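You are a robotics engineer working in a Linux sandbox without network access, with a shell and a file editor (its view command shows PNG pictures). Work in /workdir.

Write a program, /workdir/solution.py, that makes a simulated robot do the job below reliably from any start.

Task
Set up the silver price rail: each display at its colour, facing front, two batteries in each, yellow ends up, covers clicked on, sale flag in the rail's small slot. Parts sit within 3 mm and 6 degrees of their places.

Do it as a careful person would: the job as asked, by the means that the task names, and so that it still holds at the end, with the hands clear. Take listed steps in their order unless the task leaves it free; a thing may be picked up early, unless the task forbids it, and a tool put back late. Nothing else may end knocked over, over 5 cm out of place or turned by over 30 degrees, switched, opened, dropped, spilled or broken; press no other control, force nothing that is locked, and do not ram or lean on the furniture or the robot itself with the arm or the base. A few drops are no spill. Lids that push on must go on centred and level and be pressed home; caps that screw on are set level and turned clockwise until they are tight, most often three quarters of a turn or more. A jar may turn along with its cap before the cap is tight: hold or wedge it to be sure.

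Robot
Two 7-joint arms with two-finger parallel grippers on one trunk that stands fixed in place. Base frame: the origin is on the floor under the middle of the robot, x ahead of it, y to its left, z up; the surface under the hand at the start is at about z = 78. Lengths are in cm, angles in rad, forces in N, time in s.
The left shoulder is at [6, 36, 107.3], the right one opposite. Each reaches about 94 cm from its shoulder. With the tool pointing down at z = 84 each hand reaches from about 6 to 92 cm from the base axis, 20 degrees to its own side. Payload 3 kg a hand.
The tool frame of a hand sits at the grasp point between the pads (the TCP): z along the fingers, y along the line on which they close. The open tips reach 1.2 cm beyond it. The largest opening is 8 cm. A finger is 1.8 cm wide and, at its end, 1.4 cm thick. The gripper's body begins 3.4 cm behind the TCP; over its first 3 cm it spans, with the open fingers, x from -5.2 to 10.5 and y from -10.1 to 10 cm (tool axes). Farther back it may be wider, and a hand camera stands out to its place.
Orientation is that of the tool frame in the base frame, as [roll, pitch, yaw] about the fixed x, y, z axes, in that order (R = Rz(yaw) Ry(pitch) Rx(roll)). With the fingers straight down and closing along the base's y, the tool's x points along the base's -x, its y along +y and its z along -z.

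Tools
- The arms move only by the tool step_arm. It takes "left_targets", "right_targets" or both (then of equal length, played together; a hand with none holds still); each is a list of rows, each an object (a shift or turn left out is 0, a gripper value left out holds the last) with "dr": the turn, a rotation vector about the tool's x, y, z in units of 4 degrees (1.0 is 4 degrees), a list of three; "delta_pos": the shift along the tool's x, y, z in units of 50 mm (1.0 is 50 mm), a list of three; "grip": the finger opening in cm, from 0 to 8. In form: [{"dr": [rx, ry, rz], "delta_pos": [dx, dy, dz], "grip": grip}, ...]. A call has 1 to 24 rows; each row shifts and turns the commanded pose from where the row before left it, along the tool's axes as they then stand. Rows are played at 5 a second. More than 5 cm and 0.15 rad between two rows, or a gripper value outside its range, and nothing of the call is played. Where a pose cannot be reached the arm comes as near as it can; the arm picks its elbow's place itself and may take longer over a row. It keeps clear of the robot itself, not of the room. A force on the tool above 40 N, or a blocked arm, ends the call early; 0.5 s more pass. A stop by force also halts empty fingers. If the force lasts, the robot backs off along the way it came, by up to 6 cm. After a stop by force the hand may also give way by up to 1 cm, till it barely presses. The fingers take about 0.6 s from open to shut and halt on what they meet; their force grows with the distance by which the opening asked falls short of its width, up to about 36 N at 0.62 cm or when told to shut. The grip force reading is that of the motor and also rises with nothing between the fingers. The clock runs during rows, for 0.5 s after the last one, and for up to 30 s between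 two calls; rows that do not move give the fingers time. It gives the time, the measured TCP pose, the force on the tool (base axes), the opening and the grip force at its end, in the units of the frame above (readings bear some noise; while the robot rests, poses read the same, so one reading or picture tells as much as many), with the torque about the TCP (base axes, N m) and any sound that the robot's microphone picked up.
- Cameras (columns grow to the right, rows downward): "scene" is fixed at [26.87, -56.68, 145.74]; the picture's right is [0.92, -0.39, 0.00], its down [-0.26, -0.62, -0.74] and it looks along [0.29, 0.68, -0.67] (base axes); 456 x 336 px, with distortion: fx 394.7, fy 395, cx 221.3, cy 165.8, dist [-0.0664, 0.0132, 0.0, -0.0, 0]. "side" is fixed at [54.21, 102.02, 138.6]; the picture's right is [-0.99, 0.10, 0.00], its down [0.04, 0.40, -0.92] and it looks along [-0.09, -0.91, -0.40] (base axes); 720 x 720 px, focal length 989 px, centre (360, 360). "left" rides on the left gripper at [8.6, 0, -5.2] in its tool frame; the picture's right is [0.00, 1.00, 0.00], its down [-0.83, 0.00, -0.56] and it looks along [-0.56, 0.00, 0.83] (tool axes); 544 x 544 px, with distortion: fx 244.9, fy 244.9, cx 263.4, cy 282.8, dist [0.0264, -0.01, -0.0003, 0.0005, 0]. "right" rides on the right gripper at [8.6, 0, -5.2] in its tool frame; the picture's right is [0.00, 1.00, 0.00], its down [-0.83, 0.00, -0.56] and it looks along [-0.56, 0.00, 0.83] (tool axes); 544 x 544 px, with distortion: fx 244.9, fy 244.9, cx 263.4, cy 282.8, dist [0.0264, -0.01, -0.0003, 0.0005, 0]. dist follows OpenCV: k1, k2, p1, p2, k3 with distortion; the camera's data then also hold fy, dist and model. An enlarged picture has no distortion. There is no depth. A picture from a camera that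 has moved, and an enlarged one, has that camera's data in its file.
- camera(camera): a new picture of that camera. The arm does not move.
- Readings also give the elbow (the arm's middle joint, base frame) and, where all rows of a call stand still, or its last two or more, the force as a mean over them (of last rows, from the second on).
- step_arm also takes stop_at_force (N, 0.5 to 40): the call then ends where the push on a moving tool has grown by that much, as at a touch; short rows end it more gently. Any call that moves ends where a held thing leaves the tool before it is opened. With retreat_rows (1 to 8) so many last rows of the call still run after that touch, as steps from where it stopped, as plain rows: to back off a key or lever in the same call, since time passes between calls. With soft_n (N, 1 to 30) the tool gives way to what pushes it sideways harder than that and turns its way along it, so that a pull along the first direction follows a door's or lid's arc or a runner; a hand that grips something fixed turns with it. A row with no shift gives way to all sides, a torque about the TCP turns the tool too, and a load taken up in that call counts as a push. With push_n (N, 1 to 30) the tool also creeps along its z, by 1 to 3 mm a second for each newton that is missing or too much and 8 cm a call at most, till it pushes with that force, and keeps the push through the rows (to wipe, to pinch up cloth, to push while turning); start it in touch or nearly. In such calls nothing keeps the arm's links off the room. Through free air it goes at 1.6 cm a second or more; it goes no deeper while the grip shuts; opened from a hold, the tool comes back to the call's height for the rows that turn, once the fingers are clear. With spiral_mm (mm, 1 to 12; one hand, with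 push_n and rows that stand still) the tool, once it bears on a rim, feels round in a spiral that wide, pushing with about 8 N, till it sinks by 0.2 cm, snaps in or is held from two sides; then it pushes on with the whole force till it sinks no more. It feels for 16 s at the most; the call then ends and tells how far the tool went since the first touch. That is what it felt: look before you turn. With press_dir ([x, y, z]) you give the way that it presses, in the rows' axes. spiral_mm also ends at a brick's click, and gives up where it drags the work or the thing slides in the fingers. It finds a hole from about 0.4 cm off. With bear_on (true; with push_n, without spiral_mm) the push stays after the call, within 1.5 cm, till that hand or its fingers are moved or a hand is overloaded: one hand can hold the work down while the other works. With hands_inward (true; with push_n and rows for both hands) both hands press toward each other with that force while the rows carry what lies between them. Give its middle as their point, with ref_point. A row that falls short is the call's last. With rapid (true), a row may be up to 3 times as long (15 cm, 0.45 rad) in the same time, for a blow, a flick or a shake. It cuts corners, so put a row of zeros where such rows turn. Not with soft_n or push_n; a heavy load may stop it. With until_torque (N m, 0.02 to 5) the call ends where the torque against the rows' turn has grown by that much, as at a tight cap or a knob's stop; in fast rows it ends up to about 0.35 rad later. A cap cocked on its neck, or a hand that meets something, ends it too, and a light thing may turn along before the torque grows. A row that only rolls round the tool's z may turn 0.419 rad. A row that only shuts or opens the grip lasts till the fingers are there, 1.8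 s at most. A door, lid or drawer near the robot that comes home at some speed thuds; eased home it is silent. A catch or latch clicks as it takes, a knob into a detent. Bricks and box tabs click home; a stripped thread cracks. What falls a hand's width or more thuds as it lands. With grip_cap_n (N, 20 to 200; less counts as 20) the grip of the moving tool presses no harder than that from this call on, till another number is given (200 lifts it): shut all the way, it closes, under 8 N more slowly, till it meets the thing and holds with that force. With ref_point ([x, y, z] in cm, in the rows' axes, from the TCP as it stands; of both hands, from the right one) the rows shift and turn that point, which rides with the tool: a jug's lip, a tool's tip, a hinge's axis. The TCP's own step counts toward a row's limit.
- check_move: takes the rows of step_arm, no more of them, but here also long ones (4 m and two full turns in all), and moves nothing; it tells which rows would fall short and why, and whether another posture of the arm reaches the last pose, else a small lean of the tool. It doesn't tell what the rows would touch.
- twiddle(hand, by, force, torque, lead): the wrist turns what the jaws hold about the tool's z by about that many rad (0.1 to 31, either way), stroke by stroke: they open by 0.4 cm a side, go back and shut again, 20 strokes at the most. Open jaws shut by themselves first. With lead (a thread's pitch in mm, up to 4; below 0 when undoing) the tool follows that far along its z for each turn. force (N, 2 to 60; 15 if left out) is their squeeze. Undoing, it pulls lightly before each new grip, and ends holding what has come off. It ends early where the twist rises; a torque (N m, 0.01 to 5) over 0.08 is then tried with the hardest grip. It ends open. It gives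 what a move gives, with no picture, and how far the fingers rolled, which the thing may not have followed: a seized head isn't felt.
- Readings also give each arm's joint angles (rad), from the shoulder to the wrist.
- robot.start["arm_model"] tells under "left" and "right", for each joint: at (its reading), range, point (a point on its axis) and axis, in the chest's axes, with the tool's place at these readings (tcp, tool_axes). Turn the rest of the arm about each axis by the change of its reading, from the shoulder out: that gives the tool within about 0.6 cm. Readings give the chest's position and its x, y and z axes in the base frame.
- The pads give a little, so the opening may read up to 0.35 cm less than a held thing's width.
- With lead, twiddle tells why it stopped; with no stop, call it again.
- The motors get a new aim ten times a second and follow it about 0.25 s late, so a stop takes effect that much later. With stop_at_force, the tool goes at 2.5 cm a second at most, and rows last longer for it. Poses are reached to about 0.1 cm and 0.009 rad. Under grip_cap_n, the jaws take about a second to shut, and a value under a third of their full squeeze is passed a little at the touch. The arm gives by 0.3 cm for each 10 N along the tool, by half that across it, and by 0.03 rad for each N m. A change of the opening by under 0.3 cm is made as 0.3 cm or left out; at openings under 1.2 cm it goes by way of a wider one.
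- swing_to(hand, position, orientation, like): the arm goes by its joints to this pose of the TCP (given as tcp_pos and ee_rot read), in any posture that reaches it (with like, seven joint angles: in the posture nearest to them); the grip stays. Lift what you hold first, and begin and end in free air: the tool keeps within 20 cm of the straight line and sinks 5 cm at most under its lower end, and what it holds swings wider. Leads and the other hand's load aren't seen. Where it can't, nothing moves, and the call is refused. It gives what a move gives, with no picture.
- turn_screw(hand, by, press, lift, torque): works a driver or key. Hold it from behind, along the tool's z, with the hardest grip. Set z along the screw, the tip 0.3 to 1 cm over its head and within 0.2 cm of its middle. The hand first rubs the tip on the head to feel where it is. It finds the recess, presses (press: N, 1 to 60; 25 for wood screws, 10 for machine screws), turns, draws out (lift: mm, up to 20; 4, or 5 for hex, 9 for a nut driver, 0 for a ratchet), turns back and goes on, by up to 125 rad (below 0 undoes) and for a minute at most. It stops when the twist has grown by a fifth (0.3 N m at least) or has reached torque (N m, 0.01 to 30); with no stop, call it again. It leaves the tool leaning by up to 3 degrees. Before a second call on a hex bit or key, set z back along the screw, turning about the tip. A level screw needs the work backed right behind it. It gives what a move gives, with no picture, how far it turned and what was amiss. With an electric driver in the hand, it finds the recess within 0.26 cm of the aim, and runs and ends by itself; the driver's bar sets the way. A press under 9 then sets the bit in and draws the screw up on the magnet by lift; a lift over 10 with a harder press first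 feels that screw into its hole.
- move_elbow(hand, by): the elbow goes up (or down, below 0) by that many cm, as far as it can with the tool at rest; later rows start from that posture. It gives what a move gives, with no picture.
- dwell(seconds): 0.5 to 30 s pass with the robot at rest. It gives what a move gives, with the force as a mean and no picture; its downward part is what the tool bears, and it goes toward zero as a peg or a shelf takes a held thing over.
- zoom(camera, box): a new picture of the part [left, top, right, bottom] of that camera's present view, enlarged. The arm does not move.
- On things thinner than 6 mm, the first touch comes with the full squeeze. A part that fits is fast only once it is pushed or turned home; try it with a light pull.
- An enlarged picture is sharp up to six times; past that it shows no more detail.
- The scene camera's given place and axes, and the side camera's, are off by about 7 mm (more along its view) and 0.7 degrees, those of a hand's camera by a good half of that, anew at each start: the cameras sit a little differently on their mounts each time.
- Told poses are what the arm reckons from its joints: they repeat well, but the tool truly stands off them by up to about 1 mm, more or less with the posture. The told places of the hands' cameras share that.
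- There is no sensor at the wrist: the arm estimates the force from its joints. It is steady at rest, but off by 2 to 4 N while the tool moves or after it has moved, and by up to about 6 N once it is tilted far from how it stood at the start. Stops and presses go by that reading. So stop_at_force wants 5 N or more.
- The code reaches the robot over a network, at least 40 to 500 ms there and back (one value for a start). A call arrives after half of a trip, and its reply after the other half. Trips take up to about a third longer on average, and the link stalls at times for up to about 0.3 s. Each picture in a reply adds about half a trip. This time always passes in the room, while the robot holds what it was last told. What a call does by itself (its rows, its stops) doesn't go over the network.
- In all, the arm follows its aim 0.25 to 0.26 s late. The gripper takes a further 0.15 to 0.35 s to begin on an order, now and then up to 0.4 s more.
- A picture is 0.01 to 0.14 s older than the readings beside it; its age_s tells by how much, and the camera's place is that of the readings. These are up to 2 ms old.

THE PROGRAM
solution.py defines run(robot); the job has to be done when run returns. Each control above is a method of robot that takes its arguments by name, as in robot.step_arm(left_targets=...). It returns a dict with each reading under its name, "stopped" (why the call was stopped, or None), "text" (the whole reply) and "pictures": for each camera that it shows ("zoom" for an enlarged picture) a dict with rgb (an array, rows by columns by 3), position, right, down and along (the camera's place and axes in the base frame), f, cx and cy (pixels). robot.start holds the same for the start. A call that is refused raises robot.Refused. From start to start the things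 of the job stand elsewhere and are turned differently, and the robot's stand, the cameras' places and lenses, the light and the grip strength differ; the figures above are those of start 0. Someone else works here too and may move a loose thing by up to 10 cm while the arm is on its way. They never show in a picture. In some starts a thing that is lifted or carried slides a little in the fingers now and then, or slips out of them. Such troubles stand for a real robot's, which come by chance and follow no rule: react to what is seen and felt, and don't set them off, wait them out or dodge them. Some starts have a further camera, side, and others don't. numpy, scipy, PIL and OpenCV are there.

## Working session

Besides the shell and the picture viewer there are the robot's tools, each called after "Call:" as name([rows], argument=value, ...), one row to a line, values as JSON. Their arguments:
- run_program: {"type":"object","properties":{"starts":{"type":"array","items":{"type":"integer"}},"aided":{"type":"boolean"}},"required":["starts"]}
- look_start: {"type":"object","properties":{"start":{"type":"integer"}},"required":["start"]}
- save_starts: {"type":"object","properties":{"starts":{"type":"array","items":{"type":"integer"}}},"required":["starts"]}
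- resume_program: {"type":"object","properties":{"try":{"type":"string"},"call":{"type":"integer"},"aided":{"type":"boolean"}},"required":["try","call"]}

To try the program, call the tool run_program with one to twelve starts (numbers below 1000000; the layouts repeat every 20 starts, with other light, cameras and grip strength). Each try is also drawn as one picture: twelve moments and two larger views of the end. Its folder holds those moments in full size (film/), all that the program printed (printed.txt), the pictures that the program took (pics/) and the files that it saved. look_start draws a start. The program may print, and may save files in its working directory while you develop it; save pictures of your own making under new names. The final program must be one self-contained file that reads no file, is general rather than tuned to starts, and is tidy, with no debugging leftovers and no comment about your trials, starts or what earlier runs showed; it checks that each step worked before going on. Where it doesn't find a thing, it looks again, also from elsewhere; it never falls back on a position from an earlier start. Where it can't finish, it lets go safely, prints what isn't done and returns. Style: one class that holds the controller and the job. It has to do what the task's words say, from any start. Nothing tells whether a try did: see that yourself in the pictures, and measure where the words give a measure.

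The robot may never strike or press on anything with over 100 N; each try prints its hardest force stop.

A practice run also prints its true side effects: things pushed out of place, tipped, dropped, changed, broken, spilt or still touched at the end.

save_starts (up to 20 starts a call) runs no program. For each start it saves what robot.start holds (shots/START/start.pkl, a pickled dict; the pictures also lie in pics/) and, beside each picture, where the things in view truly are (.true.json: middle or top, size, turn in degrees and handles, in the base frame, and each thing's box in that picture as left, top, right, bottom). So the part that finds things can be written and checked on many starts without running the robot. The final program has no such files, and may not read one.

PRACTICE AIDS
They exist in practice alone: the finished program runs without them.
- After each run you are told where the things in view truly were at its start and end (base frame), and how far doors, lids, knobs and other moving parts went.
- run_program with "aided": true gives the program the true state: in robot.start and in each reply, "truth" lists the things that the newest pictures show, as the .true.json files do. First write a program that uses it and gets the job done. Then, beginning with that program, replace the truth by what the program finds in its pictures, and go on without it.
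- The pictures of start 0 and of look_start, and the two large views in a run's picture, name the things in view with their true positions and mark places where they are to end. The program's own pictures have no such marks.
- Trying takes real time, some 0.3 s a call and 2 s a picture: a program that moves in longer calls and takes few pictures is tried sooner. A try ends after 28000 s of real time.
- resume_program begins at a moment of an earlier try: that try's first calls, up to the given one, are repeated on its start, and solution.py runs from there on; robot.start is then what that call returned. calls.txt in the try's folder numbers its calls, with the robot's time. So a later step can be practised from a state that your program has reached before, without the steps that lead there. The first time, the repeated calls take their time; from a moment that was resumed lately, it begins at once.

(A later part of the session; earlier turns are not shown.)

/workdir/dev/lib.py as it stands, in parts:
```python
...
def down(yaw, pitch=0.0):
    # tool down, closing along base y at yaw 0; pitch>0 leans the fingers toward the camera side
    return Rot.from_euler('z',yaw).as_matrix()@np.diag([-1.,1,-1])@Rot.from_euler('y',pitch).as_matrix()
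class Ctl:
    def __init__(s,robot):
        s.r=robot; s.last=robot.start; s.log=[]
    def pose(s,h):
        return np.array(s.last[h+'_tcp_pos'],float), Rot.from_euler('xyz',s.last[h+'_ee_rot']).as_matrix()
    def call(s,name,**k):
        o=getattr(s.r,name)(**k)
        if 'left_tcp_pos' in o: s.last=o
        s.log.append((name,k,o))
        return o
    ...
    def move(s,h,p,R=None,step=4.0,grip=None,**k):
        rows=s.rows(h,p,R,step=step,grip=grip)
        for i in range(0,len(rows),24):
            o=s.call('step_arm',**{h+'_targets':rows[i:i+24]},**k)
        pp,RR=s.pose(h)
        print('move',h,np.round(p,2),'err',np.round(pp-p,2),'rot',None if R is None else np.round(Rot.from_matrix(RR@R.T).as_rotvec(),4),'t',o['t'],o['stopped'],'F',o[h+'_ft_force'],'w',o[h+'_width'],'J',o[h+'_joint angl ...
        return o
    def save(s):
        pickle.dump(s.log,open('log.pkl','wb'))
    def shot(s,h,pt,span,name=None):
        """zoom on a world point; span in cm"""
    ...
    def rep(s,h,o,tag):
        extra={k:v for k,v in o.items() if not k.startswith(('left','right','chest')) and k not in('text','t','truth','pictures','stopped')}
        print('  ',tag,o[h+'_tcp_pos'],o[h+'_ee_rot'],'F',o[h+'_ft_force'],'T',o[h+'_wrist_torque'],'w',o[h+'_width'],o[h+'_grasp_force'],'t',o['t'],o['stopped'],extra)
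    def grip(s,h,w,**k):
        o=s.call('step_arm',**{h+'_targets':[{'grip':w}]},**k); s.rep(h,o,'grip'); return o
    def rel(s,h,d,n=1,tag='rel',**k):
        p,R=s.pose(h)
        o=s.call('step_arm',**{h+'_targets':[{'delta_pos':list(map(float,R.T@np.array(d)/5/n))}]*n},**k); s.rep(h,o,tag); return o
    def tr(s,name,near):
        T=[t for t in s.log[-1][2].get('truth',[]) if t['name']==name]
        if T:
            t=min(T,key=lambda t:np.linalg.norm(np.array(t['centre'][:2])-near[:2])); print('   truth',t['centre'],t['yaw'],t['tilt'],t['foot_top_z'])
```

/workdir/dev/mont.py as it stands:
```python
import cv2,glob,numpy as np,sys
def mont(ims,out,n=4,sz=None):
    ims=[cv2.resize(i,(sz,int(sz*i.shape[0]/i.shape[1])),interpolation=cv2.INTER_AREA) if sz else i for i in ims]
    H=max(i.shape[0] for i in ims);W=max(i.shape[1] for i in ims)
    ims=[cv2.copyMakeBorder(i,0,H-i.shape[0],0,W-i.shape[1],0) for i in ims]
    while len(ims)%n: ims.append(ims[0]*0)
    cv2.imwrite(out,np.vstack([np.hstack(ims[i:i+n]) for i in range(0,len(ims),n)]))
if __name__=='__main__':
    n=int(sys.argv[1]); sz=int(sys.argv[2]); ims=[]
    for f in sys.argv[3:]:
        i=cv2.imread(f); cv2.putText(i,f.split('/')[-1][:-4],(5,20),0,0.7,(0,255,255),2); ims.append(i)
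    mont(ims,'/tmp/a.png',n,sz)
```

Call:
run_program(starts=[0], aided=true)

```text
start 0: the program ran to its end; ended at 38 s after 18 calls; force stops 0; side effects: none; picture: runs/006_start0/film.png
truly, at the start (base frame, cm): price display middle [53.5, 4.1, 82.0], turned -90.0 degrees; battery middle [53.0, -16.0, 81.9], turned -90.0 degrees; battery middle [53.0, -20.5, 81.9], turned -90.0 degrees; price display middle [53.5, -7.3, 82.0], turned -90.0 degrees; battery middle [53.0, -25.0, 81.9], turned -90.0 degrees; battery middle [48.0, -16.0, 81.9], turned -90.0 degrees; price display middle [53.5, 15.5, 82.0], turned -90.0 degrees; battery middle [48.0, -20.5, 81.9], turned -90.0 degrees; battery middle [48.0, -25.0, 81.9], turned -90.0 degrees; sale flag middle [61.8, -23.5, 83.6], turned -90.0 degrees; battery cover middle [47.5, 4.1, 80.4], turned -90.0 degrees; battery cover middle [46.1, -10.5, 80.4], turned 142.0 degrees; battery cover middle [47.5, 15.5, 80.4], turned -90.0 degrees; delivery note middle [74.4, -20.0, 78.0], turned -95.0 degrees; parts board middle [55.2, -3.5, 79.6], turned -90.0 degrees; crumpled paper middle [73.1, -5.6, 79.6]
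truly, at the end (base frame, cm): price display middle [53.5, 4.1, 82.0], turned -90.0 degrees; battery middle [53.0, -16.0, 81.9], turned -90.0 degrees; battery middle [53.0, -20.5, 81.9], turned -90.0 degrees; price display middle [62.2, 3.4, 84.4], turned -88.0 degrees; battery middle [53.0, -25.0, 81.9], turned -90.0 degrees; battery middle [48.0, -16.0, 81.9], turned -90.0 degrees; price display middle [53.5, 15.5, 82.0], turned -90.0 degrees; battery middle [48.0, -20.5, 81.9], turned -90.0 degrees; battery middle [48.0, -25.0, 81.9], turned -90.0 degrees; sale flag middle [61.8, -23.5, 83.6], turned -90.0 degrees; battery cover middle [47.5, 4.1, 80.4], turned -90.0 degrees; battery cover middle [46.1, -10.5, 80.4], turned 142.0 degrees; battery cover middle [47.5, 15.5, 80.4], turned -90.0 degrees; price rail middle [62.3, 0.9, 80.9], turned -89.0 degrees; sponge middle [74.0, 5.5, 79.6]; parts board middle [55.2, -3.5, 79.6], turned -90.0 degrees
ne {}
move right [53.5 -7.3 90. ] err [-0.1  -0.03 -0.03] rot [-0.002  -0.0016 -0.0002] t 11.1 None F [-0.5, 0.5, -2.5] w 2.2 J [0.278, 0.276, 0.265, 2.204, -0.119, 0.674, -0.942] []
move right [62.5  3.5 90. ] err [0.08 0.03 0.  ] rot [-0.002  -0.0036 -0.0002] t 12.7 None F [-1.6, -2.1, 0.9] w 2.2 J [0.401, 0.635, 0.25, 1.623, -0.192, 0.906, -0.848] []
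move right [62.5  3.5 88.3] err [-0.01  0.08  0.04] rot [ 0.002   0.0036 -0.0002] t 13.7 None F [-0.9, 1.0, -1.1] w 2.2 J [0.4, 0.661, 0.25, 1.627, -0.192, 0.88, -0.85] []
   truth [62.4, 3.5, 86.3] -90.0 0 [82.9, 89.7]
   rel [62.5, 3.53, 86.46] [3.136, 0.003, -1.571] F [0.3, -0.7, 4.8] T [-0.02, 0.16, 0.16] w 2.2 35.9 t 16.0 stopped in row 6 (right hand): the force on the tool changed by as much as was asked; the commanded pose now lies on the row's line, as far along as the tool got {'stopped in row 6 (right hand)': "the force on the tool changed by as much as was asked; the commanded pose now lies on the row's line, as far along as the tool got"}
   truth [62.5, 3.5, 84.4] -90.0 0 [81.0, 87.8]
   rel [62.27, 3.41, 86.42] [-3.14, 0.007, -1.541] F [-9.6, -3.6, 12.4] T [-0.29, -0.01, -0.42] w 2.2 36.3 t 33.9 None {'the right tool went since the first touch': [-0.27, -0.11, -0.03]}
t: 33.9
left_tcp_pos: [44.92, 44.97, 112.03]
left_ee_rot: [-3.141, 0.002, -3.141]
left_ft_force: [-0.2, 1.0, 0.3]
left_mean force: [-0.34, 1.37, 0.12]
left_wrist_torque: [-0.06, 0.0, 0.04]
left_width: 8.0
left_grasp_force: 0.2
left_joint angles: [-0.054, -0.496, -0.152, 2.435, -0.077, 1.197, -0.159]
left_elbow: [-1.89, 36.8, 139.01]
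right_tcp_pos: [62.27, 3.41, 86.42]
right_ee_rot: [-3.14, 0.007, -1.541]
right_ft_force: [-9.6, -3.6, 12.4]
right_mean force: [-0.21, -0.17, 8.36]
right_wrist_torque: [-0.29, -0.01, -0.42]
right_width: 2.2
right_grasp_force: 36.3
right_joint angles: [0.389, 0.686, 0.257, 1.646, -0.213, 0.834, -0.867]
right_elbow: [29.4, -24.11, 126.69]
right joints allow a turn about the tool's z of: [3.491, -3.142]
the right tool went since the first touch: [-0.27, -0.11, -0.03]
chest position: [-0.05, 0.0, 107.31]
chest axes: [[1.0, 0.0, 0.0004], [0.0, 1.0, 0.0001], [-0.0004, -0.0001, 1.0]]
   truth [62.2, 3.4, 84.4] -88.0 0 [81.0, 87.8]
   grip [62.27, 3.39, 86.41] [-3.138, 0.005, -1.54] F [-1.1, 1.1, 0.5] T [-0.22, -0.17, 0.03] w 4.5 0.0 t 36.2 None {}
   rel [62.34, 3.36, 91.96] [-3.138, 0.005, -1.522] F [1.1, 1.0, -1.7] T [0.1, 0.17, 0.02] w 4.5 0.0 t 37.6 None {}
   truth [62.2, 3.4, 84.4] -88.0 0 [81.0, 87.8]
```

```bash
cd /workdir; head -16 runs/006_start0/printed.txt; python3 dev/mont.py 3 544 runs/006_start0/pics/0*[1-9]*_right.png
```

```text
move left [ 45  45 112] err [-0.03  0.03 -0.01] rot [-0.0036 -0.002  -0.0016] t 2.0 None F [0.3, 0.2, 0.4] w 8.0 J [-0.054, -0.496, -0.154, 2.435, -0.073, 1.197, -0.164] []
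move right [ 53.5  -7.3 100. ] err [0.01 0.   0.  ] rot [-0.004  -0.0036  0.0038] t 5.2 None F [1.8, -0.4, 2.4] w 4.5 J [0.271, 0.105, 0.279, 2.136, -0.042, 0.904, -1.0] []
move right [53.5 -7.3 88. ] err [-0.05  0.04 -0.03] rot [ 0.002   0.0036 -0.0002] t 6.7 None F [0.7, 0.7, 0.9] w 4.5 J [0.288, 0.319, 0.253, 2.201, -0.127, 0.635, -0.939] []
move right [53.5 -7.3 84. ] err [0.   0.05 0.1 ] rot [ 0.002   0.0036 -0.0002] t 7.7 None F [-1.5, 0.8, 0.8] w 4.5 J [0.302, 0.407, 0.234, 2.197, -0.166, 0.555, -0.913] []
   grip [53.52, -7.33, 84.08] [3.138, 0.002, -1.571] F [-1.2, 1.2, 0.2] T [0.02, -0.24, -0.03] w 2.2 36.0 t 9.5 None {}
move right [53.5 -7.3 90. ] err [-0.1  -0.03 -0.03] rot [-0.002  -0.0016 -0.0002] t 11.1 None F [-0.5, 0.5, -2.5] w 2.2 J [0.278, 0.276, 0.265, 2.204, -0.119, 0.674, -0.942] []
move right [62.5  3.5 90. ] err [0.08 0.03 0.  ] rot [-0.002  -0.0036 -0.0002] t 12.7 None F [-1.6, -2.1, 0.9] w 2.2 J [0.401, 0.635, 0.25, 1.623, -0.192, 0.906, -0.848] []
move right [62.5  3.5 88.3] err [-0.01  0.08  0.04] rot [ 0.002   0.0036 -0.0002] t 13.7 None F [-0.9, 1.0, -1.1] w 2.2 J [0.4, 0.661, 0.25, 1.627, -0.192, 0.88, -0.85] []
   truth [62.4, 3.5, 86.3] -90.0 0 [82.9, 89.7]
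   rel [62.5, 3.53, 86.46] [3.136, 0.003, -1.571] F [0.3, -0.7, 4.8] T [-0.02, 0.16, 0.16] w 2.2 35.9 t 16.0 stopped in row 6 (right hand): the force on the tool changed by as much as was asked; the commanded pose now lies on the row's line, as far along as the tool got {'stopped in row 6 (right hand)': "the force on the tool changed by as much as was asked; the commanded pose now lies on the row's line, as far along as the tool got"}
   truth [62.5, 3.5, 84.4] -90.0 0 [81.0, 87.8]
   rel [62.27, 3.41, 86.42] [-3.14, 0.007, -1.541] F [-9.6, -3.6, 12.4] T [-0.29, -0.01, -0.42] w 2.2 36.3 t 33.9 None {'the right tool went since the first touch': [-0.27, -0.11, -0.03]}
t: 33.9
left_tcp_pos: [44.92, 44.97, 112.03]
left_ee_rot: [-3.141, 0.002, -3.141]
left_ft_force: [-0.2, 1.0, 0.3]
```

View /tmp/a.png

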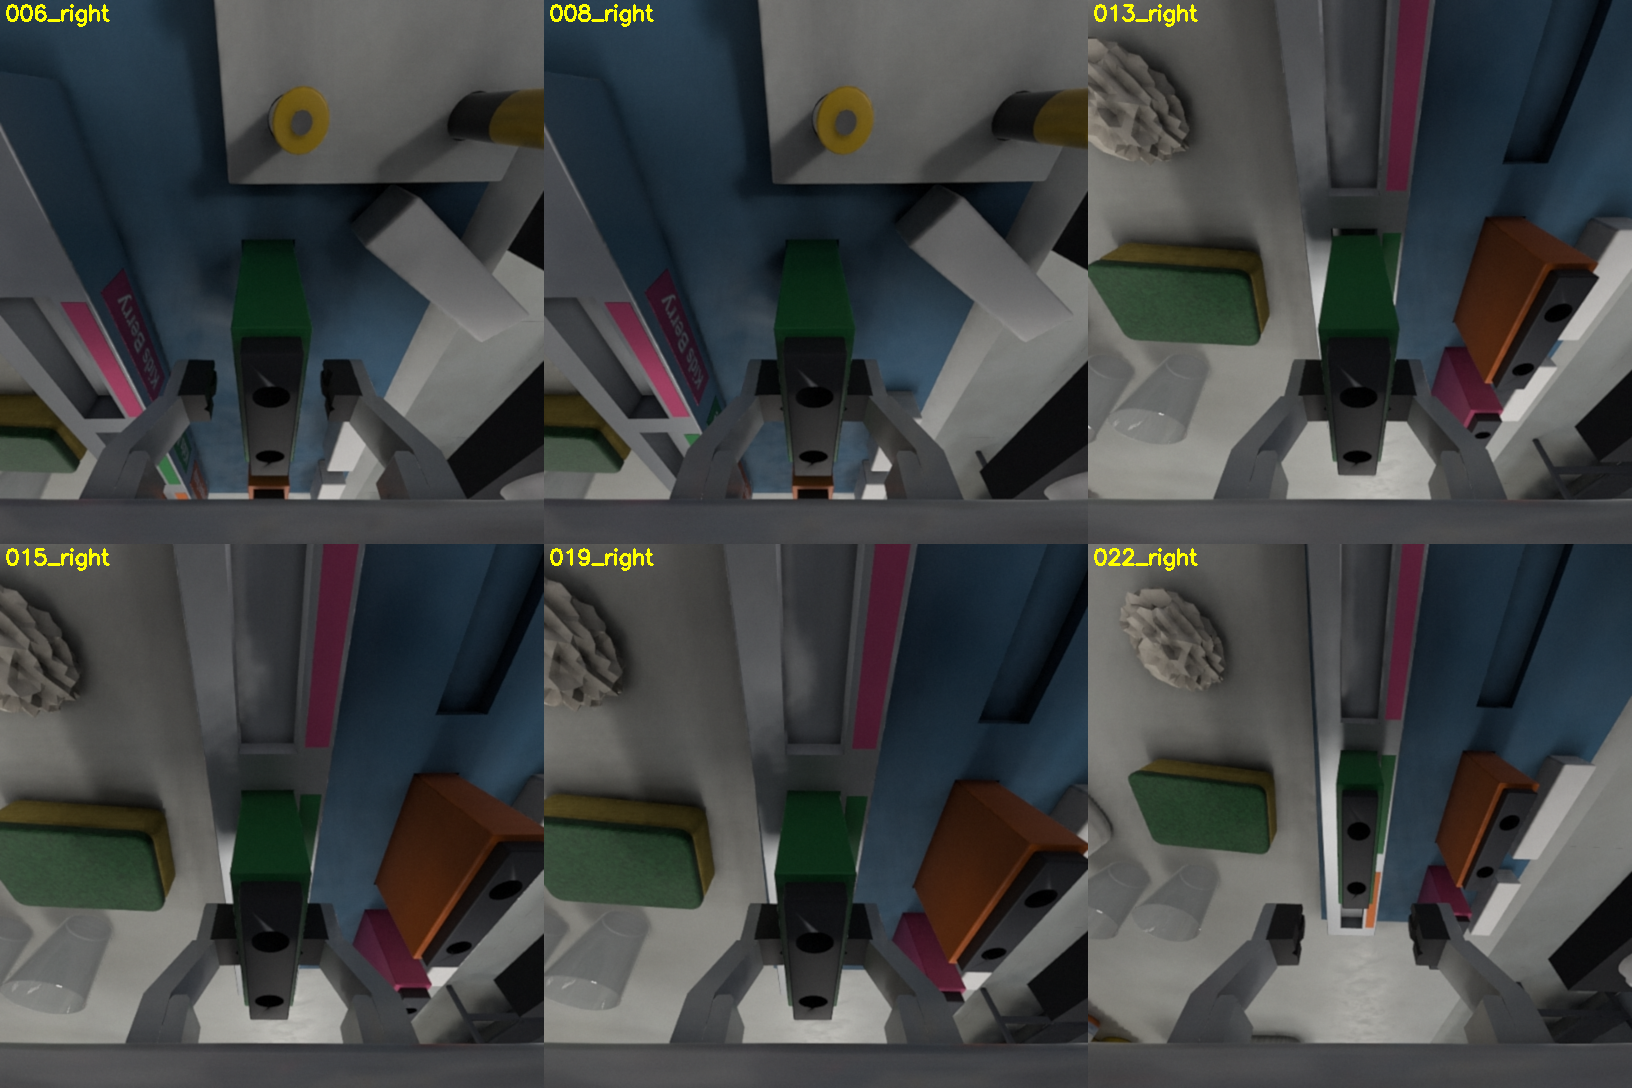

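```bash
cd /workdir; python3 - <<'E'
s=open('dev/lib.py').read()
s=s.replace("s.r=robot; s.last=robot.start; s.log=[]","s.r=robot; s.last=robot.start; s.log=[]; s.v=True")
s=s.replace("        print('move'","        if s.v: print('move'")
s=s.replace("if not k.startswith(('left','right','chest'))","if not k.startswith(('left','right','chest','stopped'))").replace("o['t'],o['stopped'],extra)","o['t'],(o['stopped'] or '')[:60],extra)")
s=s.replace("        print('  ',tag","        if s.v: print('  ',tag")
s+='''
    def probe(s,h,Y,p,offs,depth,F=8):
        """p: tcp with the part 0.3 above the rim"""
        s.v=False
        for d in offs:
            s.move(h,np.array(p)+[d[0],d[1],0],Y); a,_=s.pose(h)
            o=s.rel(h,[0,0,-depth-.3],4,stop_at_force=F); b,_=s.pose(h)
            print('  probe',d,'at',np.round(a-p,2)[:2],'end',np.round(b-p,2)[:2],'sunk %.2f'%(p[2]-.3-b[2]),'F',o[h+'_ft_force'],'T',o[h+'_wrist_torque'],bool(o['stopped']),o[h+'_width'])
            s.move(h,[b[0],b[1],p[2]],Y)
        s.v=True
'''
open('dev/lib.py','w').write(s)
E
cat > dev/e1.py <<'E'
def run(robot):
    c=Ctl(robot)
    h='right'; Y=down(np.pi/2); c.v=False
    o=c.move('left',[45,45,112],down(0))
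    c.move(h,[53.5,-7.3,100],Y,grip=4.5)
    c.move(h,[53.5,-7.3,88],Y)
    c.move(h,[53.5,-7.3,84.6],Y)
    c.grip(h,0)
    c.move(h,[53.5,-7.3,90],Y)
    c.move(h,[62.5,3.5,90],Y)
    offs=[(0,0),(.07,0),(.14,0),(.22,0),(-.07,0),(-.14,0),(-.22,0),(0,.07),(0,.14),(0,.22),(0,-.07),(0,-.14),(0,-.22)]
    c.probe(h,Y,[62.5,3.5,88.7],offs,0.8)
    c.call('camera',camera=h); c.tr('price display',[62.5,3.5]);c.tr('price rail',[62.5,3.5])
    c.move(h,[62.5,3.5,88.7],Y)
    c.rel(h,[0,0,-2],6,stop_at_force=8)
    c.grip(h,4.5)
    c.rel(h,[0,0,6],3)
    c.call('camera',camera=h); c.tr('price display',[62.5,3.5])
    c.save()
E
cat dev/lib.py dev/e1.py > solution.py
```

```text
(no output)
```

Call:
run_program(starts=[0], aided=true)

```text
start 0: the program ran to its end; ended at 66 s after 52 calls; force stops 0; side effects: none; picture: runs/007_start0/film.png
truly, at the start (base frame, cm): price display middle [53.5, 4.1, 82.0], turned -90.0 degrees; battery middle [53.0, -16.0, 81.9], turned -90.0 degrees; battery middle [53.0, -20.5, 81.9], turned -90.0 degrees; price display middle [53.5, -7.3, 82.0], turned -90.0 degrees; battery middle [53.0, -25.0, 81.9], turned -90.0 degrees; battery middle [48.0, -16.0, 81.9], turned -90.0 degrees; price display middle [53.5, 15.5, 82.0], turned -90.0 degrees; battery middle [48.0, -20.5, 81.9], turned -90.0 degrees; battery middle [48.0, -25.0, 81.9], turned -90.0 degrees; sale flag middle [61.8, -23.5, 83.6], turned -90.0 degrees; battery cover middle [47.5, 4.1, 80.4], turned -90.0 degrees; battery cover middle [46.1, -10.5, 80.4], turned 142.0 degrees; battery cover middle [47.5, 15.5, 80.4], turned -90.0 degrees; delivery note middle [74.4, -20.0, 78.0], turned -95.0 degrees; parts board middle [55.2, -3.5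, 79.6], turned -90.0 degrees; crumpled paper middle [73.1, -5.6, 79.6]
truly, at the end (base frame, cm): price display middle [53.5, 4.1, 82.0], turned -90.0 degrees; battery middle [53.0, -16.0, 81.9], turned -90.0 degrees; battery middle [53.0, -20.5, 81.9], turned -90.0 degrees; price display middle [62.5, 3.5, 84.4], turned -90.0 degrees; battery middle [53.0, -25.0, 81.9], turned -90.0 degrees; battery middle [48.0, -16.0, 81.9], turned -90.0 degrees; price display middle [53.5, 15.5, 82.0], turned -90.0 degrees; battery middle [48.0, -20.5, 81.9], turned -90.0 degrees; battery middle [48.0, -25.0, 81.9], turned -90.0 degrees; sale flag middle [61.8, -23.5, 83.6], turned -90.0 degrees; battery cover middle [47.5, 4.1, 80.4], turned -90.0 degrees; battery cover middle [46.1, -10.5, 80.4], turned 142.0 degrees; battery cover middle [47.5, 15.5, 80.4], turned -90.0 degrees; price rail middle [62.5, 1.0, 80.9], turned -90.0 degrees; sponge middle [74.0, 5.5, 79.6]; parts board middle [55.2, -3.5, 79.6], turned -90.0 degrees
  probe (0, 0) at [-0.01  0.03] end [ 0.04 -0.05] sunk 0.76 F [1.1, -0.9, 3.1] T [-0.17, -0.14, 0.15] False 2.14
  probe (0.07, 0) at [0.13 0.02] end [ 0.15 -0.01] sunk 0.13 F [-1.5, -2.2, 2.3] T [-0.01, -0.1, 0.17] True 2.14
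  probe (0.14, 0) at [ 0.13 -0.02] end [ 0.14 -0.01] sunk 0.11 F [-0.2, 0.6, 1.8] T [-0.23, 0.14, 0.11] True 2.14
  probe (0.22, 0) at [0.15 0.09] end [0.21 0.01] sunk 0.06 F [-0.3, 0.8, 2.3] T [-0.19, 0.06, -0.02] True 2.14
  probe (-0.07, 0) at [0.02 0.04] end [ 0.01 -0.05] sunk 0.73 F [1.6, -1.1, 1.0] T [-0.03, -0.13, 0.28] False 2.14
  probe (-0.14, 0) at [-0.13  0.02] end [-0.08  0.06] sunk 0.03 F [0.7, 1.9, -0.8] T [-0.19, 0.15, 0.07] True 2.14
  probe (-0.22, 0) at [-0.19 -0.03] end [-0.18  0.03] sunk 0.01 F [0.7, 1.8, 0.8] T [-0.2, 0.24, 0.19] True 2.14
  probe (0, 0.07) at [-0.03  0.05] end [0.01 0.01] sunk 0.73 F [-0.5, -4.2, 1.4] T [0.01, -0.1, 0.02] False 2.14
  probe (0, 0.14) at [-0.03  0.09] end [0.05 0.16] sunk 0.00 F [1.5, 0.8, 2.6] T [-0.01, 0.31, 0.01] True 2.14
  probe (0, 0.22) at [-0.03  0.27] end [0.04 0.29] sunk 0.04 F [0.7, 0.5, 1.8] T [-0.16, 0.06, -0.15] True 2.14
  probe (0, -0.07) at [ 0.02 -0.06] end [ 0.05 -0.08] sunk 0.70 F [0.3, -0.8, 3.1] T [0.03, -0.15, 0.07] False 2.14
  probe (0, -0.14) at [-0.01 -0.2 ] end [ 0.04 -0.12] sunk 0.71 F [-0.8, 3.8, 2.3] T [-0.04, -0.29, 0.16] False 2.14
  probe (0, -0.22) at [ 0.03 -0.16] end [ 0.05 -0.13] sunk 0.73 F [0.7, -1.4, 1.8] T [-0.01, 0.01, 0.02] False 2.14
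   truth [62.5, 3.4, 86.1] -90.0 1 [82.7, 89.5]
   truth [62.5, 1.0, 80.9] -90.0 0 [79.4, 82.4]
move right [62.5  3.5 88.7] err [ 0.   -0.03  0.  ] rot [ 0.007  -0.0036 -0.0002] t 60.1 None F [-1.6, -1.2, 0.2] w 2.14 J [0.389, 0.651, 0.258, 1.637, -0.199, 0.873, -0.846] []
   rel [62.5, 3.47, 86.99] [-3.136, 0.002, -1.571] F [-0.3, -2.0, 7.2] T [-0.12, 0.0, 0.1] w 2.14 36.0 t 62.1  {}
   grip [62.5, 3.48, 86.99] [-3.136, 0.002, -1.571] F [0.6, 0.2, 2.4] T [-0.06, 0.01, 0.05] w 4.54 0.1 t 63.9  {}
   rel [62.45, 3.45, 92.75] [-3.136, 0.002, -1.569] F [-0.6, 2.0, -0.6] T [-0.04, -0.02, -0.13] w 4.54 0.0 t 65.2  {}
   truth [62.5, 3.5, 84.4] -90.0 0 [81.0, 87.8]
```

```bash
cd /workdir; cat > dev/e1.py <<'E'
def run(robot):
    c=Ctl(robot)
    h='right'; Y=down(np.pi/2); c.v=False
    c.move(h,[53,-16,94],Y,grip=2.6)
    c.move(h,[53,-16,86],Y)
    c.move(h,[53,-16,83.9],Y)
    c.v=True
    c.grip(h,0)
    p,R=c.pose(h)
    c.shot(h,p+[0,0,-1.5],5)
    c.move(h,[53,-16,93],Y)
    c.move(h,[62.5,1.5,93],Y)
    c.move(h,[62.5,1.5,92.3],Y)
    c.shot(h,[62.5,1.5,90],5); c.tr('battery',[62.5,1.5])
    offs=[(0,0),(.07,0),(.14,0),(.22,0),(-.07,0),(-.14,0),(-.22,0),(0,.07),(0,.14),(0,.22),(0,-.07),(0,-.14),(0,-.22)]
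    c.probe(h,Y,[62.5,1.5,92.3],offs,0.8,F=6)
    c.call('camera',camera=h); c.tr('battery',[62.5,1.5])
    c.move(h,[62.5,1.5,92.3],Y)
    c.rel(h,[0,0,-4.5],6,stop_at_force=8)
    c.call('camera',camera=h); c.tr('battery',[62.5,1.5])
    c.grip(h,2.6)
    c.rel(h,[0,0,3],3)
    c.call('camera',camera=h); c.tr('battery',[62.5,1.5])
    c.save()
E
cat dev/lib.py dev/e1.py > solution.py
```

```text
(no output)
```

Call:
resume_program(try="007_start0", call=51, aided=true)

```text
start 0: the program ran to its end; ended at 130 s after 55 calls; force stops 0; side effects: none; picture: runs/008_start0/film.png
truly, at the start (base frame, cm): price display middle [53.5, 4.1, 82.0], turned -90.0 degrees; battery middle [53.0, -16.0, 81.9], turned -90.0 degrees; battery middle [53.0, -20.5, 81.9], turned -90.0 degrees; price display middle [53.5, -7.3, 82.0], turned -90.0 degrees; battery middle [53.0, -25.0, 81.9], turned -90.0 degrees; battery middle [48.0, -16.0, 81.9], turned -90.0 degrees; price display middle [53.5, 15.5, 82.0], turned -90.0 degrees; battery middle [48.0, -20.5, 81.9], turned -90.0 degrees; battery middle [48.0, -25.0, 81.9], turned -90.0 degrees; sale flag middle [61.8, -23.5, 83.6], turned -90.0 degrees; battery cover middle [47.5, 4.1, 80.4], turned -90.0 degrees; battery cover middle [46.1, -10.5, 80.4], turned 142.0 degrees; battery cover middle [47.5, 15.5, 80.4], turned -90.0 degrees; delivery note middle [74.4, -20.0, 78.0], turned -95.0 degrees; parts board middle [55.2, -3.5, 79.6], turned -90.0 degrees; crumpled paper middle [73.1, -5.6, 79.6]
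truly, at the end (base frame, cm): price display middle [53.5, 4.1, 82.0], turned -90.0 degrees; battery middle [62.5, 1.5, 86.6], turned -90.0 degrees; battery middle [53.0, -20.5, 81.9], turned -90.0 degrees; price display middle [62.5, 3.5, 84.4], turned -90.0 degrees; battery middle [53.0, -25.0, 81.9], turned -90.0 degrees; battery middle [48.0, -16.0, 81.9], turned -90.0 degrees; price display middle [53.5, 15.5, 82.0], turned -90.0 degrees; battery middle [48.0, -20.5, 81.9], turned -90.0 degrees; battery middle [48.0, -25.0, 81.9], turned -90.0 degrees; sale flag middle [61.7, -23.5, 83.6], turned -90.0 degrees; battery cover middle [47.5, 4.1, 80.4], turned -90.0 degrees; battery cover middle [46.1, -10.5, 80.4], turned 142.0 degrees; battery cover middle [47.5, 15.5, 80.4], turned -90.0 degrees; price rail middle [62.5, 1.0, 80.9], turned -90.0 degrees; parts board middle [55.2, -3.5, 79.6], turned -90.0 degrees; sponge middle [74.0, 5.5, 79.6]
2, -0.1, 0.0] w 0.94 J [0.335, 0.562, 0.293, 1.669, -0.194, 0.939, -0.871] []
move right [62.5  1.5 92.3] err [-0.06  0.02 -0.09] rot [-0.     -0.0006 -0.0002] t 75.7 None F [0.6, 1.3, 2.4] w 0.94 J [0.337, 0.571, 0.291, 1.676, -0.195, 0.923, -0.867] []
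   truth [62.4, 1.5, 90.3] -90.0 0 [88.1, 92.5]
  probe (0, 0) at [ 0.02 -0.01] end [-0.05  0.04] sunk 0.76 F [0.0, 3.0, 3.5] T [-0.31, 0.06, -0.03] False 0.94
  probe (0.07, 0) at [0.12 0.04] end [0.12 0.04] sunk 0.70 F [-1.2, 0.8, 3.8] T [-0.03, -0.12, -0.12] False 0.94
  probe (0.14, 0) at [0.12 0.04] end [0.13 0.07] sunk 0.80 F [-0.5, 0.9, 1.6] T [-0.19, -0.06, 0.13] False 0.94
  probe (0.22, 0) at [ 0.25 -0.01] end [ 0.26 -0.01] sunk 0.03 F [-0.1, 1.7, 2.0] T [-0.15, 0.06, 0.11] True 0.94
  probe (-0.07, 0) at [-0.08 -0.01] end [-0.16  0.03] sunk 0.79 F [-0.7, 0.7, 1.4] T [0.04, -0.1, 0.09] False 0.94
  probe (-0.14, 0) at [-0.15  0.01] end [-0.11  0.04] sunk 0.75 F [-1.2, 1.5, 3.5] T [-0.15, -0.11, -0.04] False 0.94
  probe (-0.22, 0) at [-0.23  0.05] end [-0.22  0.06] sunk 0.79 F [-1.7, 0.8, 2.9] T [0.05, -0.17, 0.07] False 0.94
  probe (0, 0.07) at [0.02 0.08] end [0.02 0.09] sunk 0.19 F [-0.9, 0.7, -0.5] T [-0.19, 0.02, 0.09] True 0.94
  probe (0, 0.14) at [-0.04  0.2 ] end [0.   0.11] sunk 0.17 F [-1.4, 0.8, 0.5] T [-0.07, -0.15, 0.01] True 0.94
  probe (0, 0.22) at [-0.06  0.26] end [-0.02  0.27] sunk 0.05 F [-0.8, 0.1, 1.1] T [0.17, -0.04, -0.01] True 0.94
  probe (0, -0.07) at [-0.03 -0.06] end [ 0.01 -0.04] sunk 0.76 F [0.9, 1.1, 1.9] T [0.0, 0.2, -0.07] False 0.94
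  probe (0, -0.14) at [-0.01 -0.09] end [ 0.04 -0.06] sunk 0.77 F [0.2, -1.6, 2.3] T [0.31, -0.09, 0.08] False 0.94
  probe (0, -0.22) at [-0.01 -0.21] end [ 0.04 -0.23] sunk 0.05 F [-1.0, 0.3, 1.3] T [0.08, 0.07, 0.03] True 0.94
   truth [62.5, 1.3, 90.4] -90.0 0 [88.2, 92.6]
move right [62.5  1.5 92.3] err [ 0.03 -0.01  0.01] rot [ 0.002  -0.0016 -0.0002] t 123.6 None F [-1.6, -0.9, 0.5] w 0.94 J [0.332, 0.571, 0.297, 1.674, -0.199, 0.925, -0.866] []
   rel [62.5, 1.51, 89.02] [3.142, 0.0, -1.571] F [0.6, 0.7, 2.5] T [0.0, 0.17, 0.01] w 0.94 36.2 t 126.1 stopped in row 6 (right hand): the force on the tool changed {}
   truth [62.5, 1.5, 87.1] -90.0 1 [84.9, 89.3]
   grip [62.5, 1.5, 89.01] [3.142, 0.0, -1.571] F [0.8, 0.3, 1.8] T [0.02, 0.17, 0.02] w 2.64 0.0 t 127.9  {}
   rel [62.49, 1.48, 91.99] [3.142, 0.002, -1.573] F [0.8, 0.7, 0.6] T [0.0, 0.06, -0.05] w 2.64 0.1 t 129.4  {}
   truth [62.5, 1.5, 86.6] -90.0 0 [84.4, 88.8]
```

```bash
cd /workdir; d=$(ls -d runs/008*); ls $d/pics; head -8 $d/printed.txt; python3 dev/mont.py 3 544 $(ls $d/pics/*.png | grep -v 000_)
```

```text
070_zoom.json
070_zoom.png
074_zoom.json
074_zoom.png
122_right.json
122_right.png
126_right.json
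126_right.png
129_right.json
129_right.png
   grip [53.04, -16.02, 83.89] [3.139, 0.0, -1.573] F [-0.1, 0.0, 1.6] T [-0.03, -0.07, 0.19] w 0.94 35.4 t 71.0  {}
move right [ 53 -16  93] err [-0.05  0.    0.04] rot [ 0.      0.0016 -0.0002] t 72.9 None F [0.9, 0.5, -1.2] w 0.94 J [0.126, 0.101, 0.276, 2.347, -0.04, 0.698, -1.14] []
move right [62.5  1.5 93. ] err [ 0.08 -0.07  0.02] rot [-0.     -0.0016 -0.0022] t 74.7 None F [0.2, -0.1, 0.0] w 0.94 J [0.335, 0.562, 0.293, 1.669, -0.194, 0.939, -0.871] []
move right [62.5  1.5 92.3] err [-0.06  0.02 -0.09] rot [-0.     -0.0006 -0.0002] t 75.7 None F [0.6, 1.3, 2.4] w 0.94 J [0.337, 0.571, 0.291, 1.676, -0.195, 0.923, -0.867] []
   truth [62.4, 1.5, 90.3] -90.0 0 [88.1, 92.5]
  probe (0, 0) at [ 0.02 -0.01] end [-0.05  0.04] sunk 0.76 F [0.0, 3.0, 3.5] T [-0.31, 0.06, -0.03] False 0.94
  probe (0.07, 0) at [0.12 0.04] end [0.12 0.04] sunk 0.70 F [-1.2, 0.8, 3.8] T [-0.03, -0.12, -0.12] False 0.94
  probe (0.14, 0) at [0.12 0.04] end [0.13 0.07] sunk 0.80 F [-0.5, 0.9, 1.6] T [-0.19, -0.06, 0.13] False 0.94
```

View /tmp/a.png

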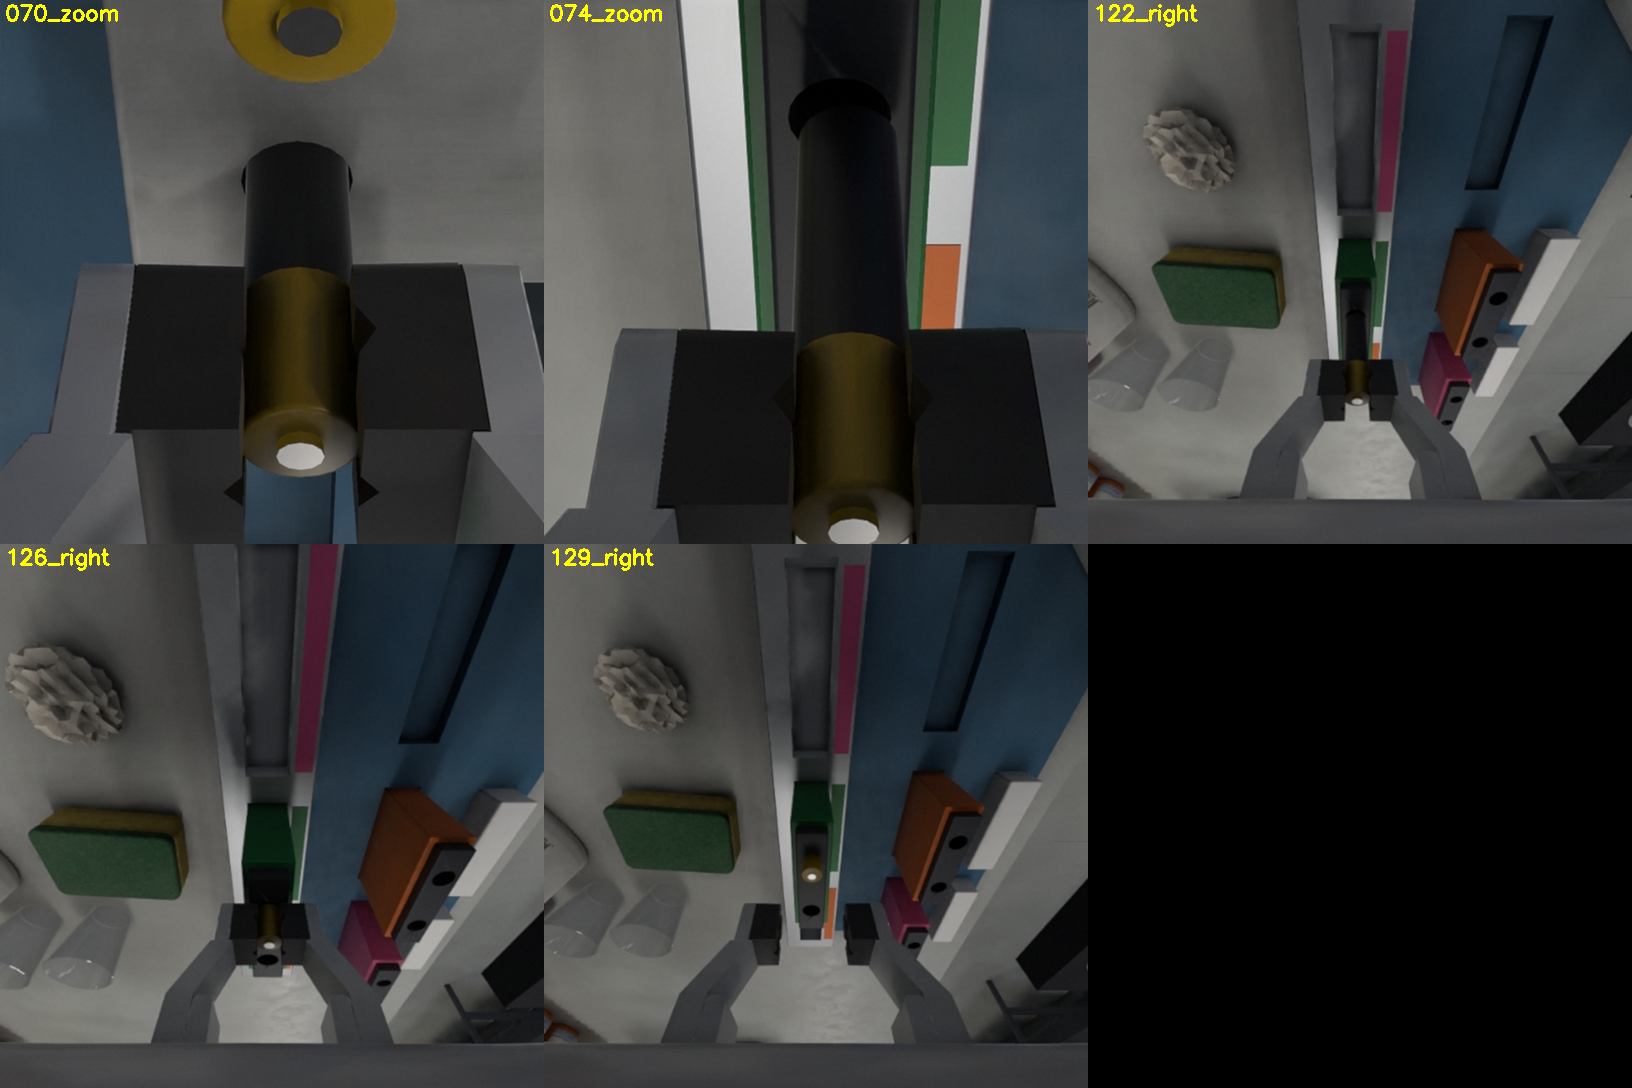

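```bash
cd /workdir; cat > dev/e1.py <<'E'
def run(robot):
    c=Ctl(robot)
    h='right'; Y=down(np.pi/2); Z=down(0); c.v=False
    c.move(h,[62,1.5,97],Y)
    c.move(h,[53.2,-20.5,97],Z,grip=2.6)
    c.move(h,[53.2,-20.5,86],Z)
    c.move(h,[53.2,-20.5,84.2],Z)
    c.v=True
    p,R=c.pose(h)
    c.shot(h,p+[0,0,-1.8],5)
    c.grip(h,0)
    c.shot(h,p+[0,0,-1.8],5)
    c.move(h,[53.2,-20.5,94],Z)
    p,R=c.pose(h)
    c.shot(h,p+[0,0,-1.8],5);c.tr('battery',p)
    c.move(h,[62.6,5.5,94],Z)
    c.move(h,[62.6,5.5,92.6],Z)
    c.shot(h,[62.5,5.5,90],6); c.tr('battery',[62.5,5.5])
    c.rel(h,[0,0,-4.5],6,stop_at_force=8)
    c.call('camera',camera=h); c.tr('battery',[62.5,5.5])
    c.grip(h,2.6)
    c.rel(h,[0,0,5],3)
    c.call('camera',camera=h); c.tr('battery',[62.5,5.5])
    c.v=False
    c.move(h,[47.5,4.1,95],Y,grip=4.5)
    c.move(h,[47.5,4.1,90],Y)
    c.call('camera',camera=h)
    c.move(h,[47.5,4.1,95],Y)
    c.move(h,[47.5,4.1,95],Z)
    c.move(h,[47.5,4.1,95],Y)
    c.save()
    c.move(h,[47.5,4.1,82.4],Y)
    c.v=True
    c.call('camera',camera=h)
    c.save()
E
cat dev/lib.py dev/e1.py > solution.py
```

```text
(no output)
```

Call:
resume_program(try="008_start0", call=105, aided=true)

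```text
start 0: the program ran to its end; ended at 165 s after 25 calls; force stops 0; side effects: none; picture: runs/009_start0/film.png
truly, at the start (base frame, cm): price display middle [53.5, 4.1, 82.0], turned -90.0 degrees; battery middle [53.0, -16.0, 81.9], turned -90.0 degrees; battery middle [53.0, -20.5, 81.9], turned -90.0 degrees; price display middle [53.5, -7.3, 82.0], turned -90.0 degrees; battery middle [53.0, -25.0, 81.9], turned -90.0 degrees; battery middle [48.0, -16.0, 81.9], turned -90.0 degrees; price display middle [53.5, 15.5, 82.0], turned -90.0 degrees; battery middle [48.0, -20.5, 81.9], turned -90.0 degrees; battery middle [48.0, -25.0, 81.9], turned -90.0 degrees; sale flag middle [61.8, -23.5, 83.6], turned -90.0 degrees; battery cover middle [47.5, 4.1, 80.4], turned -90.0 degrees; battery cover middle [46.1, -10.5, 80.4], turned 142.0 degrees; battery cover middle [47.5, 15.5, 80.4], turned -90.0 degrees; delivery note middle [74.4, -20.0, 78.0], turned -95.0 degrees; parts board middle [55.2, -3.5, 79.6], turned -90.0 degrees; crumpled paper middle [73.1, -5.6, 79.6]
truly, at the end (base frame, cm): price display middle [53.5, 4.1, 82.0], turned -90.0 degrees; battery middle [62.4, 1.5, 86.6], turned -90.0 degrees; battery middle [62.4, 5.5, 86.6], turned -90.0 degrees; price display middle [62.5, 3.5, 84.4], turned -90.0 degrees; battery middle [53.0, -25.0, 81.9], turned -90.0 degrees; battery middle [48.0, -16.0, 81.9], turned -90.0 degrees; price display middle [53.5, 15.5, 82.0], turned -90.0 degrees; battery middle [48.0, -20.5, 81.9], turned -90.0 degrees; battery middle [48.0, -25.0, 81.9], turned -90.0 degrees; sale flag middle [61.7, -23.5, 83.6], turned -90.0 degrees; battery cover middle [47.5, 4.1, 80.4],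 turned -90.0 degrees; battery cover middle [46.1, -10.5, 80.4], turned 142.0 degrees; battery cover middle [47.5, 15.5, 80.4], turned -90.0 degrees; parts board middle [55.2, -3.5, 79.6], turned -90.0 degrees; price rail middle [62.5, 1.0, 80.9], turned -90.0 degrees; right bench drawer middle [59.7, 2.6, 63.7], slid to 0.0 (shut 0.0, open 38.0)
truly, parts that move: right bench drawer slides from 0 (shut) to 380 (open) mm: 0 at the start, 0 to 0 on the way, 0 at the end
   grip [53.27, -20.55, 84.14] [-3.136, -0.007, 3.136] F [-2.1, 0.6, 1.1] T [-0.04, -0.18, 0.22] w 0.93 35.9 t 137.9  {}
move right [ 53.2 -20.5  94. ] err [-0.07  0.03  0.02] rot [ 0.0046 -0.002   0.0036] t 139.9 None F [0.3, 0.8, 0.0] w 0.93 J [0.216, 0.042, 0.099, 2.393, 0.0, 0.705, 0.314] []
   truth [52.9, -20.4, 91.8] -89.0 1 [89.6, 94.0]
move right [62.6  5.5 94. ] err [ 0.04 -0.02 -0.05] rot [-0.0036 -0.007   0.0036] t 142.5 None F [-1.8, 0.5, -1.2] w 0.93 J [0.487, 0.609, 0.182, 1.546, -0.131, 0.995, 0.703] []
move right [62.6  5.5 92.6] err [ 0.01  0.   -0.1 ] rot [ 0.0016  0.002  -0.0056] t 143.5 None F [0.4, 0.5, 1.2] w 0.93 J [0.485, 0.63, 0.18, 1.55, -0.126, 0.974, 0.709] []
   truth [62.3, 5.6, 90.3] -90.0 1 [88.1, 92.5]
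   rel [62.69, 5.52, 88.99] [3.141, 0.004, 3.135] F [1.5, 0.2, 0.1] T [-0.02, -0.06, 0.08] w 0.93 36.3 t 146.7 stopped in row 6 (right hand): the force on the tool changed {}
   truth [62.4, 5.6, 86.8] -90.0 1 [84.6, 89.0]
   grip [62.53, 5.5, 89.0] [3.14, -0.003, 3.136] F [2.0, 0.1, -0.6] T [0.1, 0.0, 0.03] w 2.63 0.0 t 148.3  {}
   rel [62.6, 5.5, 94.0] [3.138, -0.004, 3.135] F [-0.7, -0.4, -1.1] T [0.2, -0.11, -0.05] w 2.63 0.0 t 149.7  {}
   truth [62.4, 5.5, 86.6] -90.0 0 [84.4, 88.8]
```

```bash
cd /workdir; d=$(ls -d runs/009*); head -3 $d/calls.txt; tail -2 $d/calls.txt; python3 dev/mont.py 4 450 $(ls $d/pics/*.png | grep -v 000_)
```

```text
1 1.9 s step_arm
2 5.1 s step_arm
3 6.7 s step_arm
129 164.3 s step_arm
130 164.6 s camera
```

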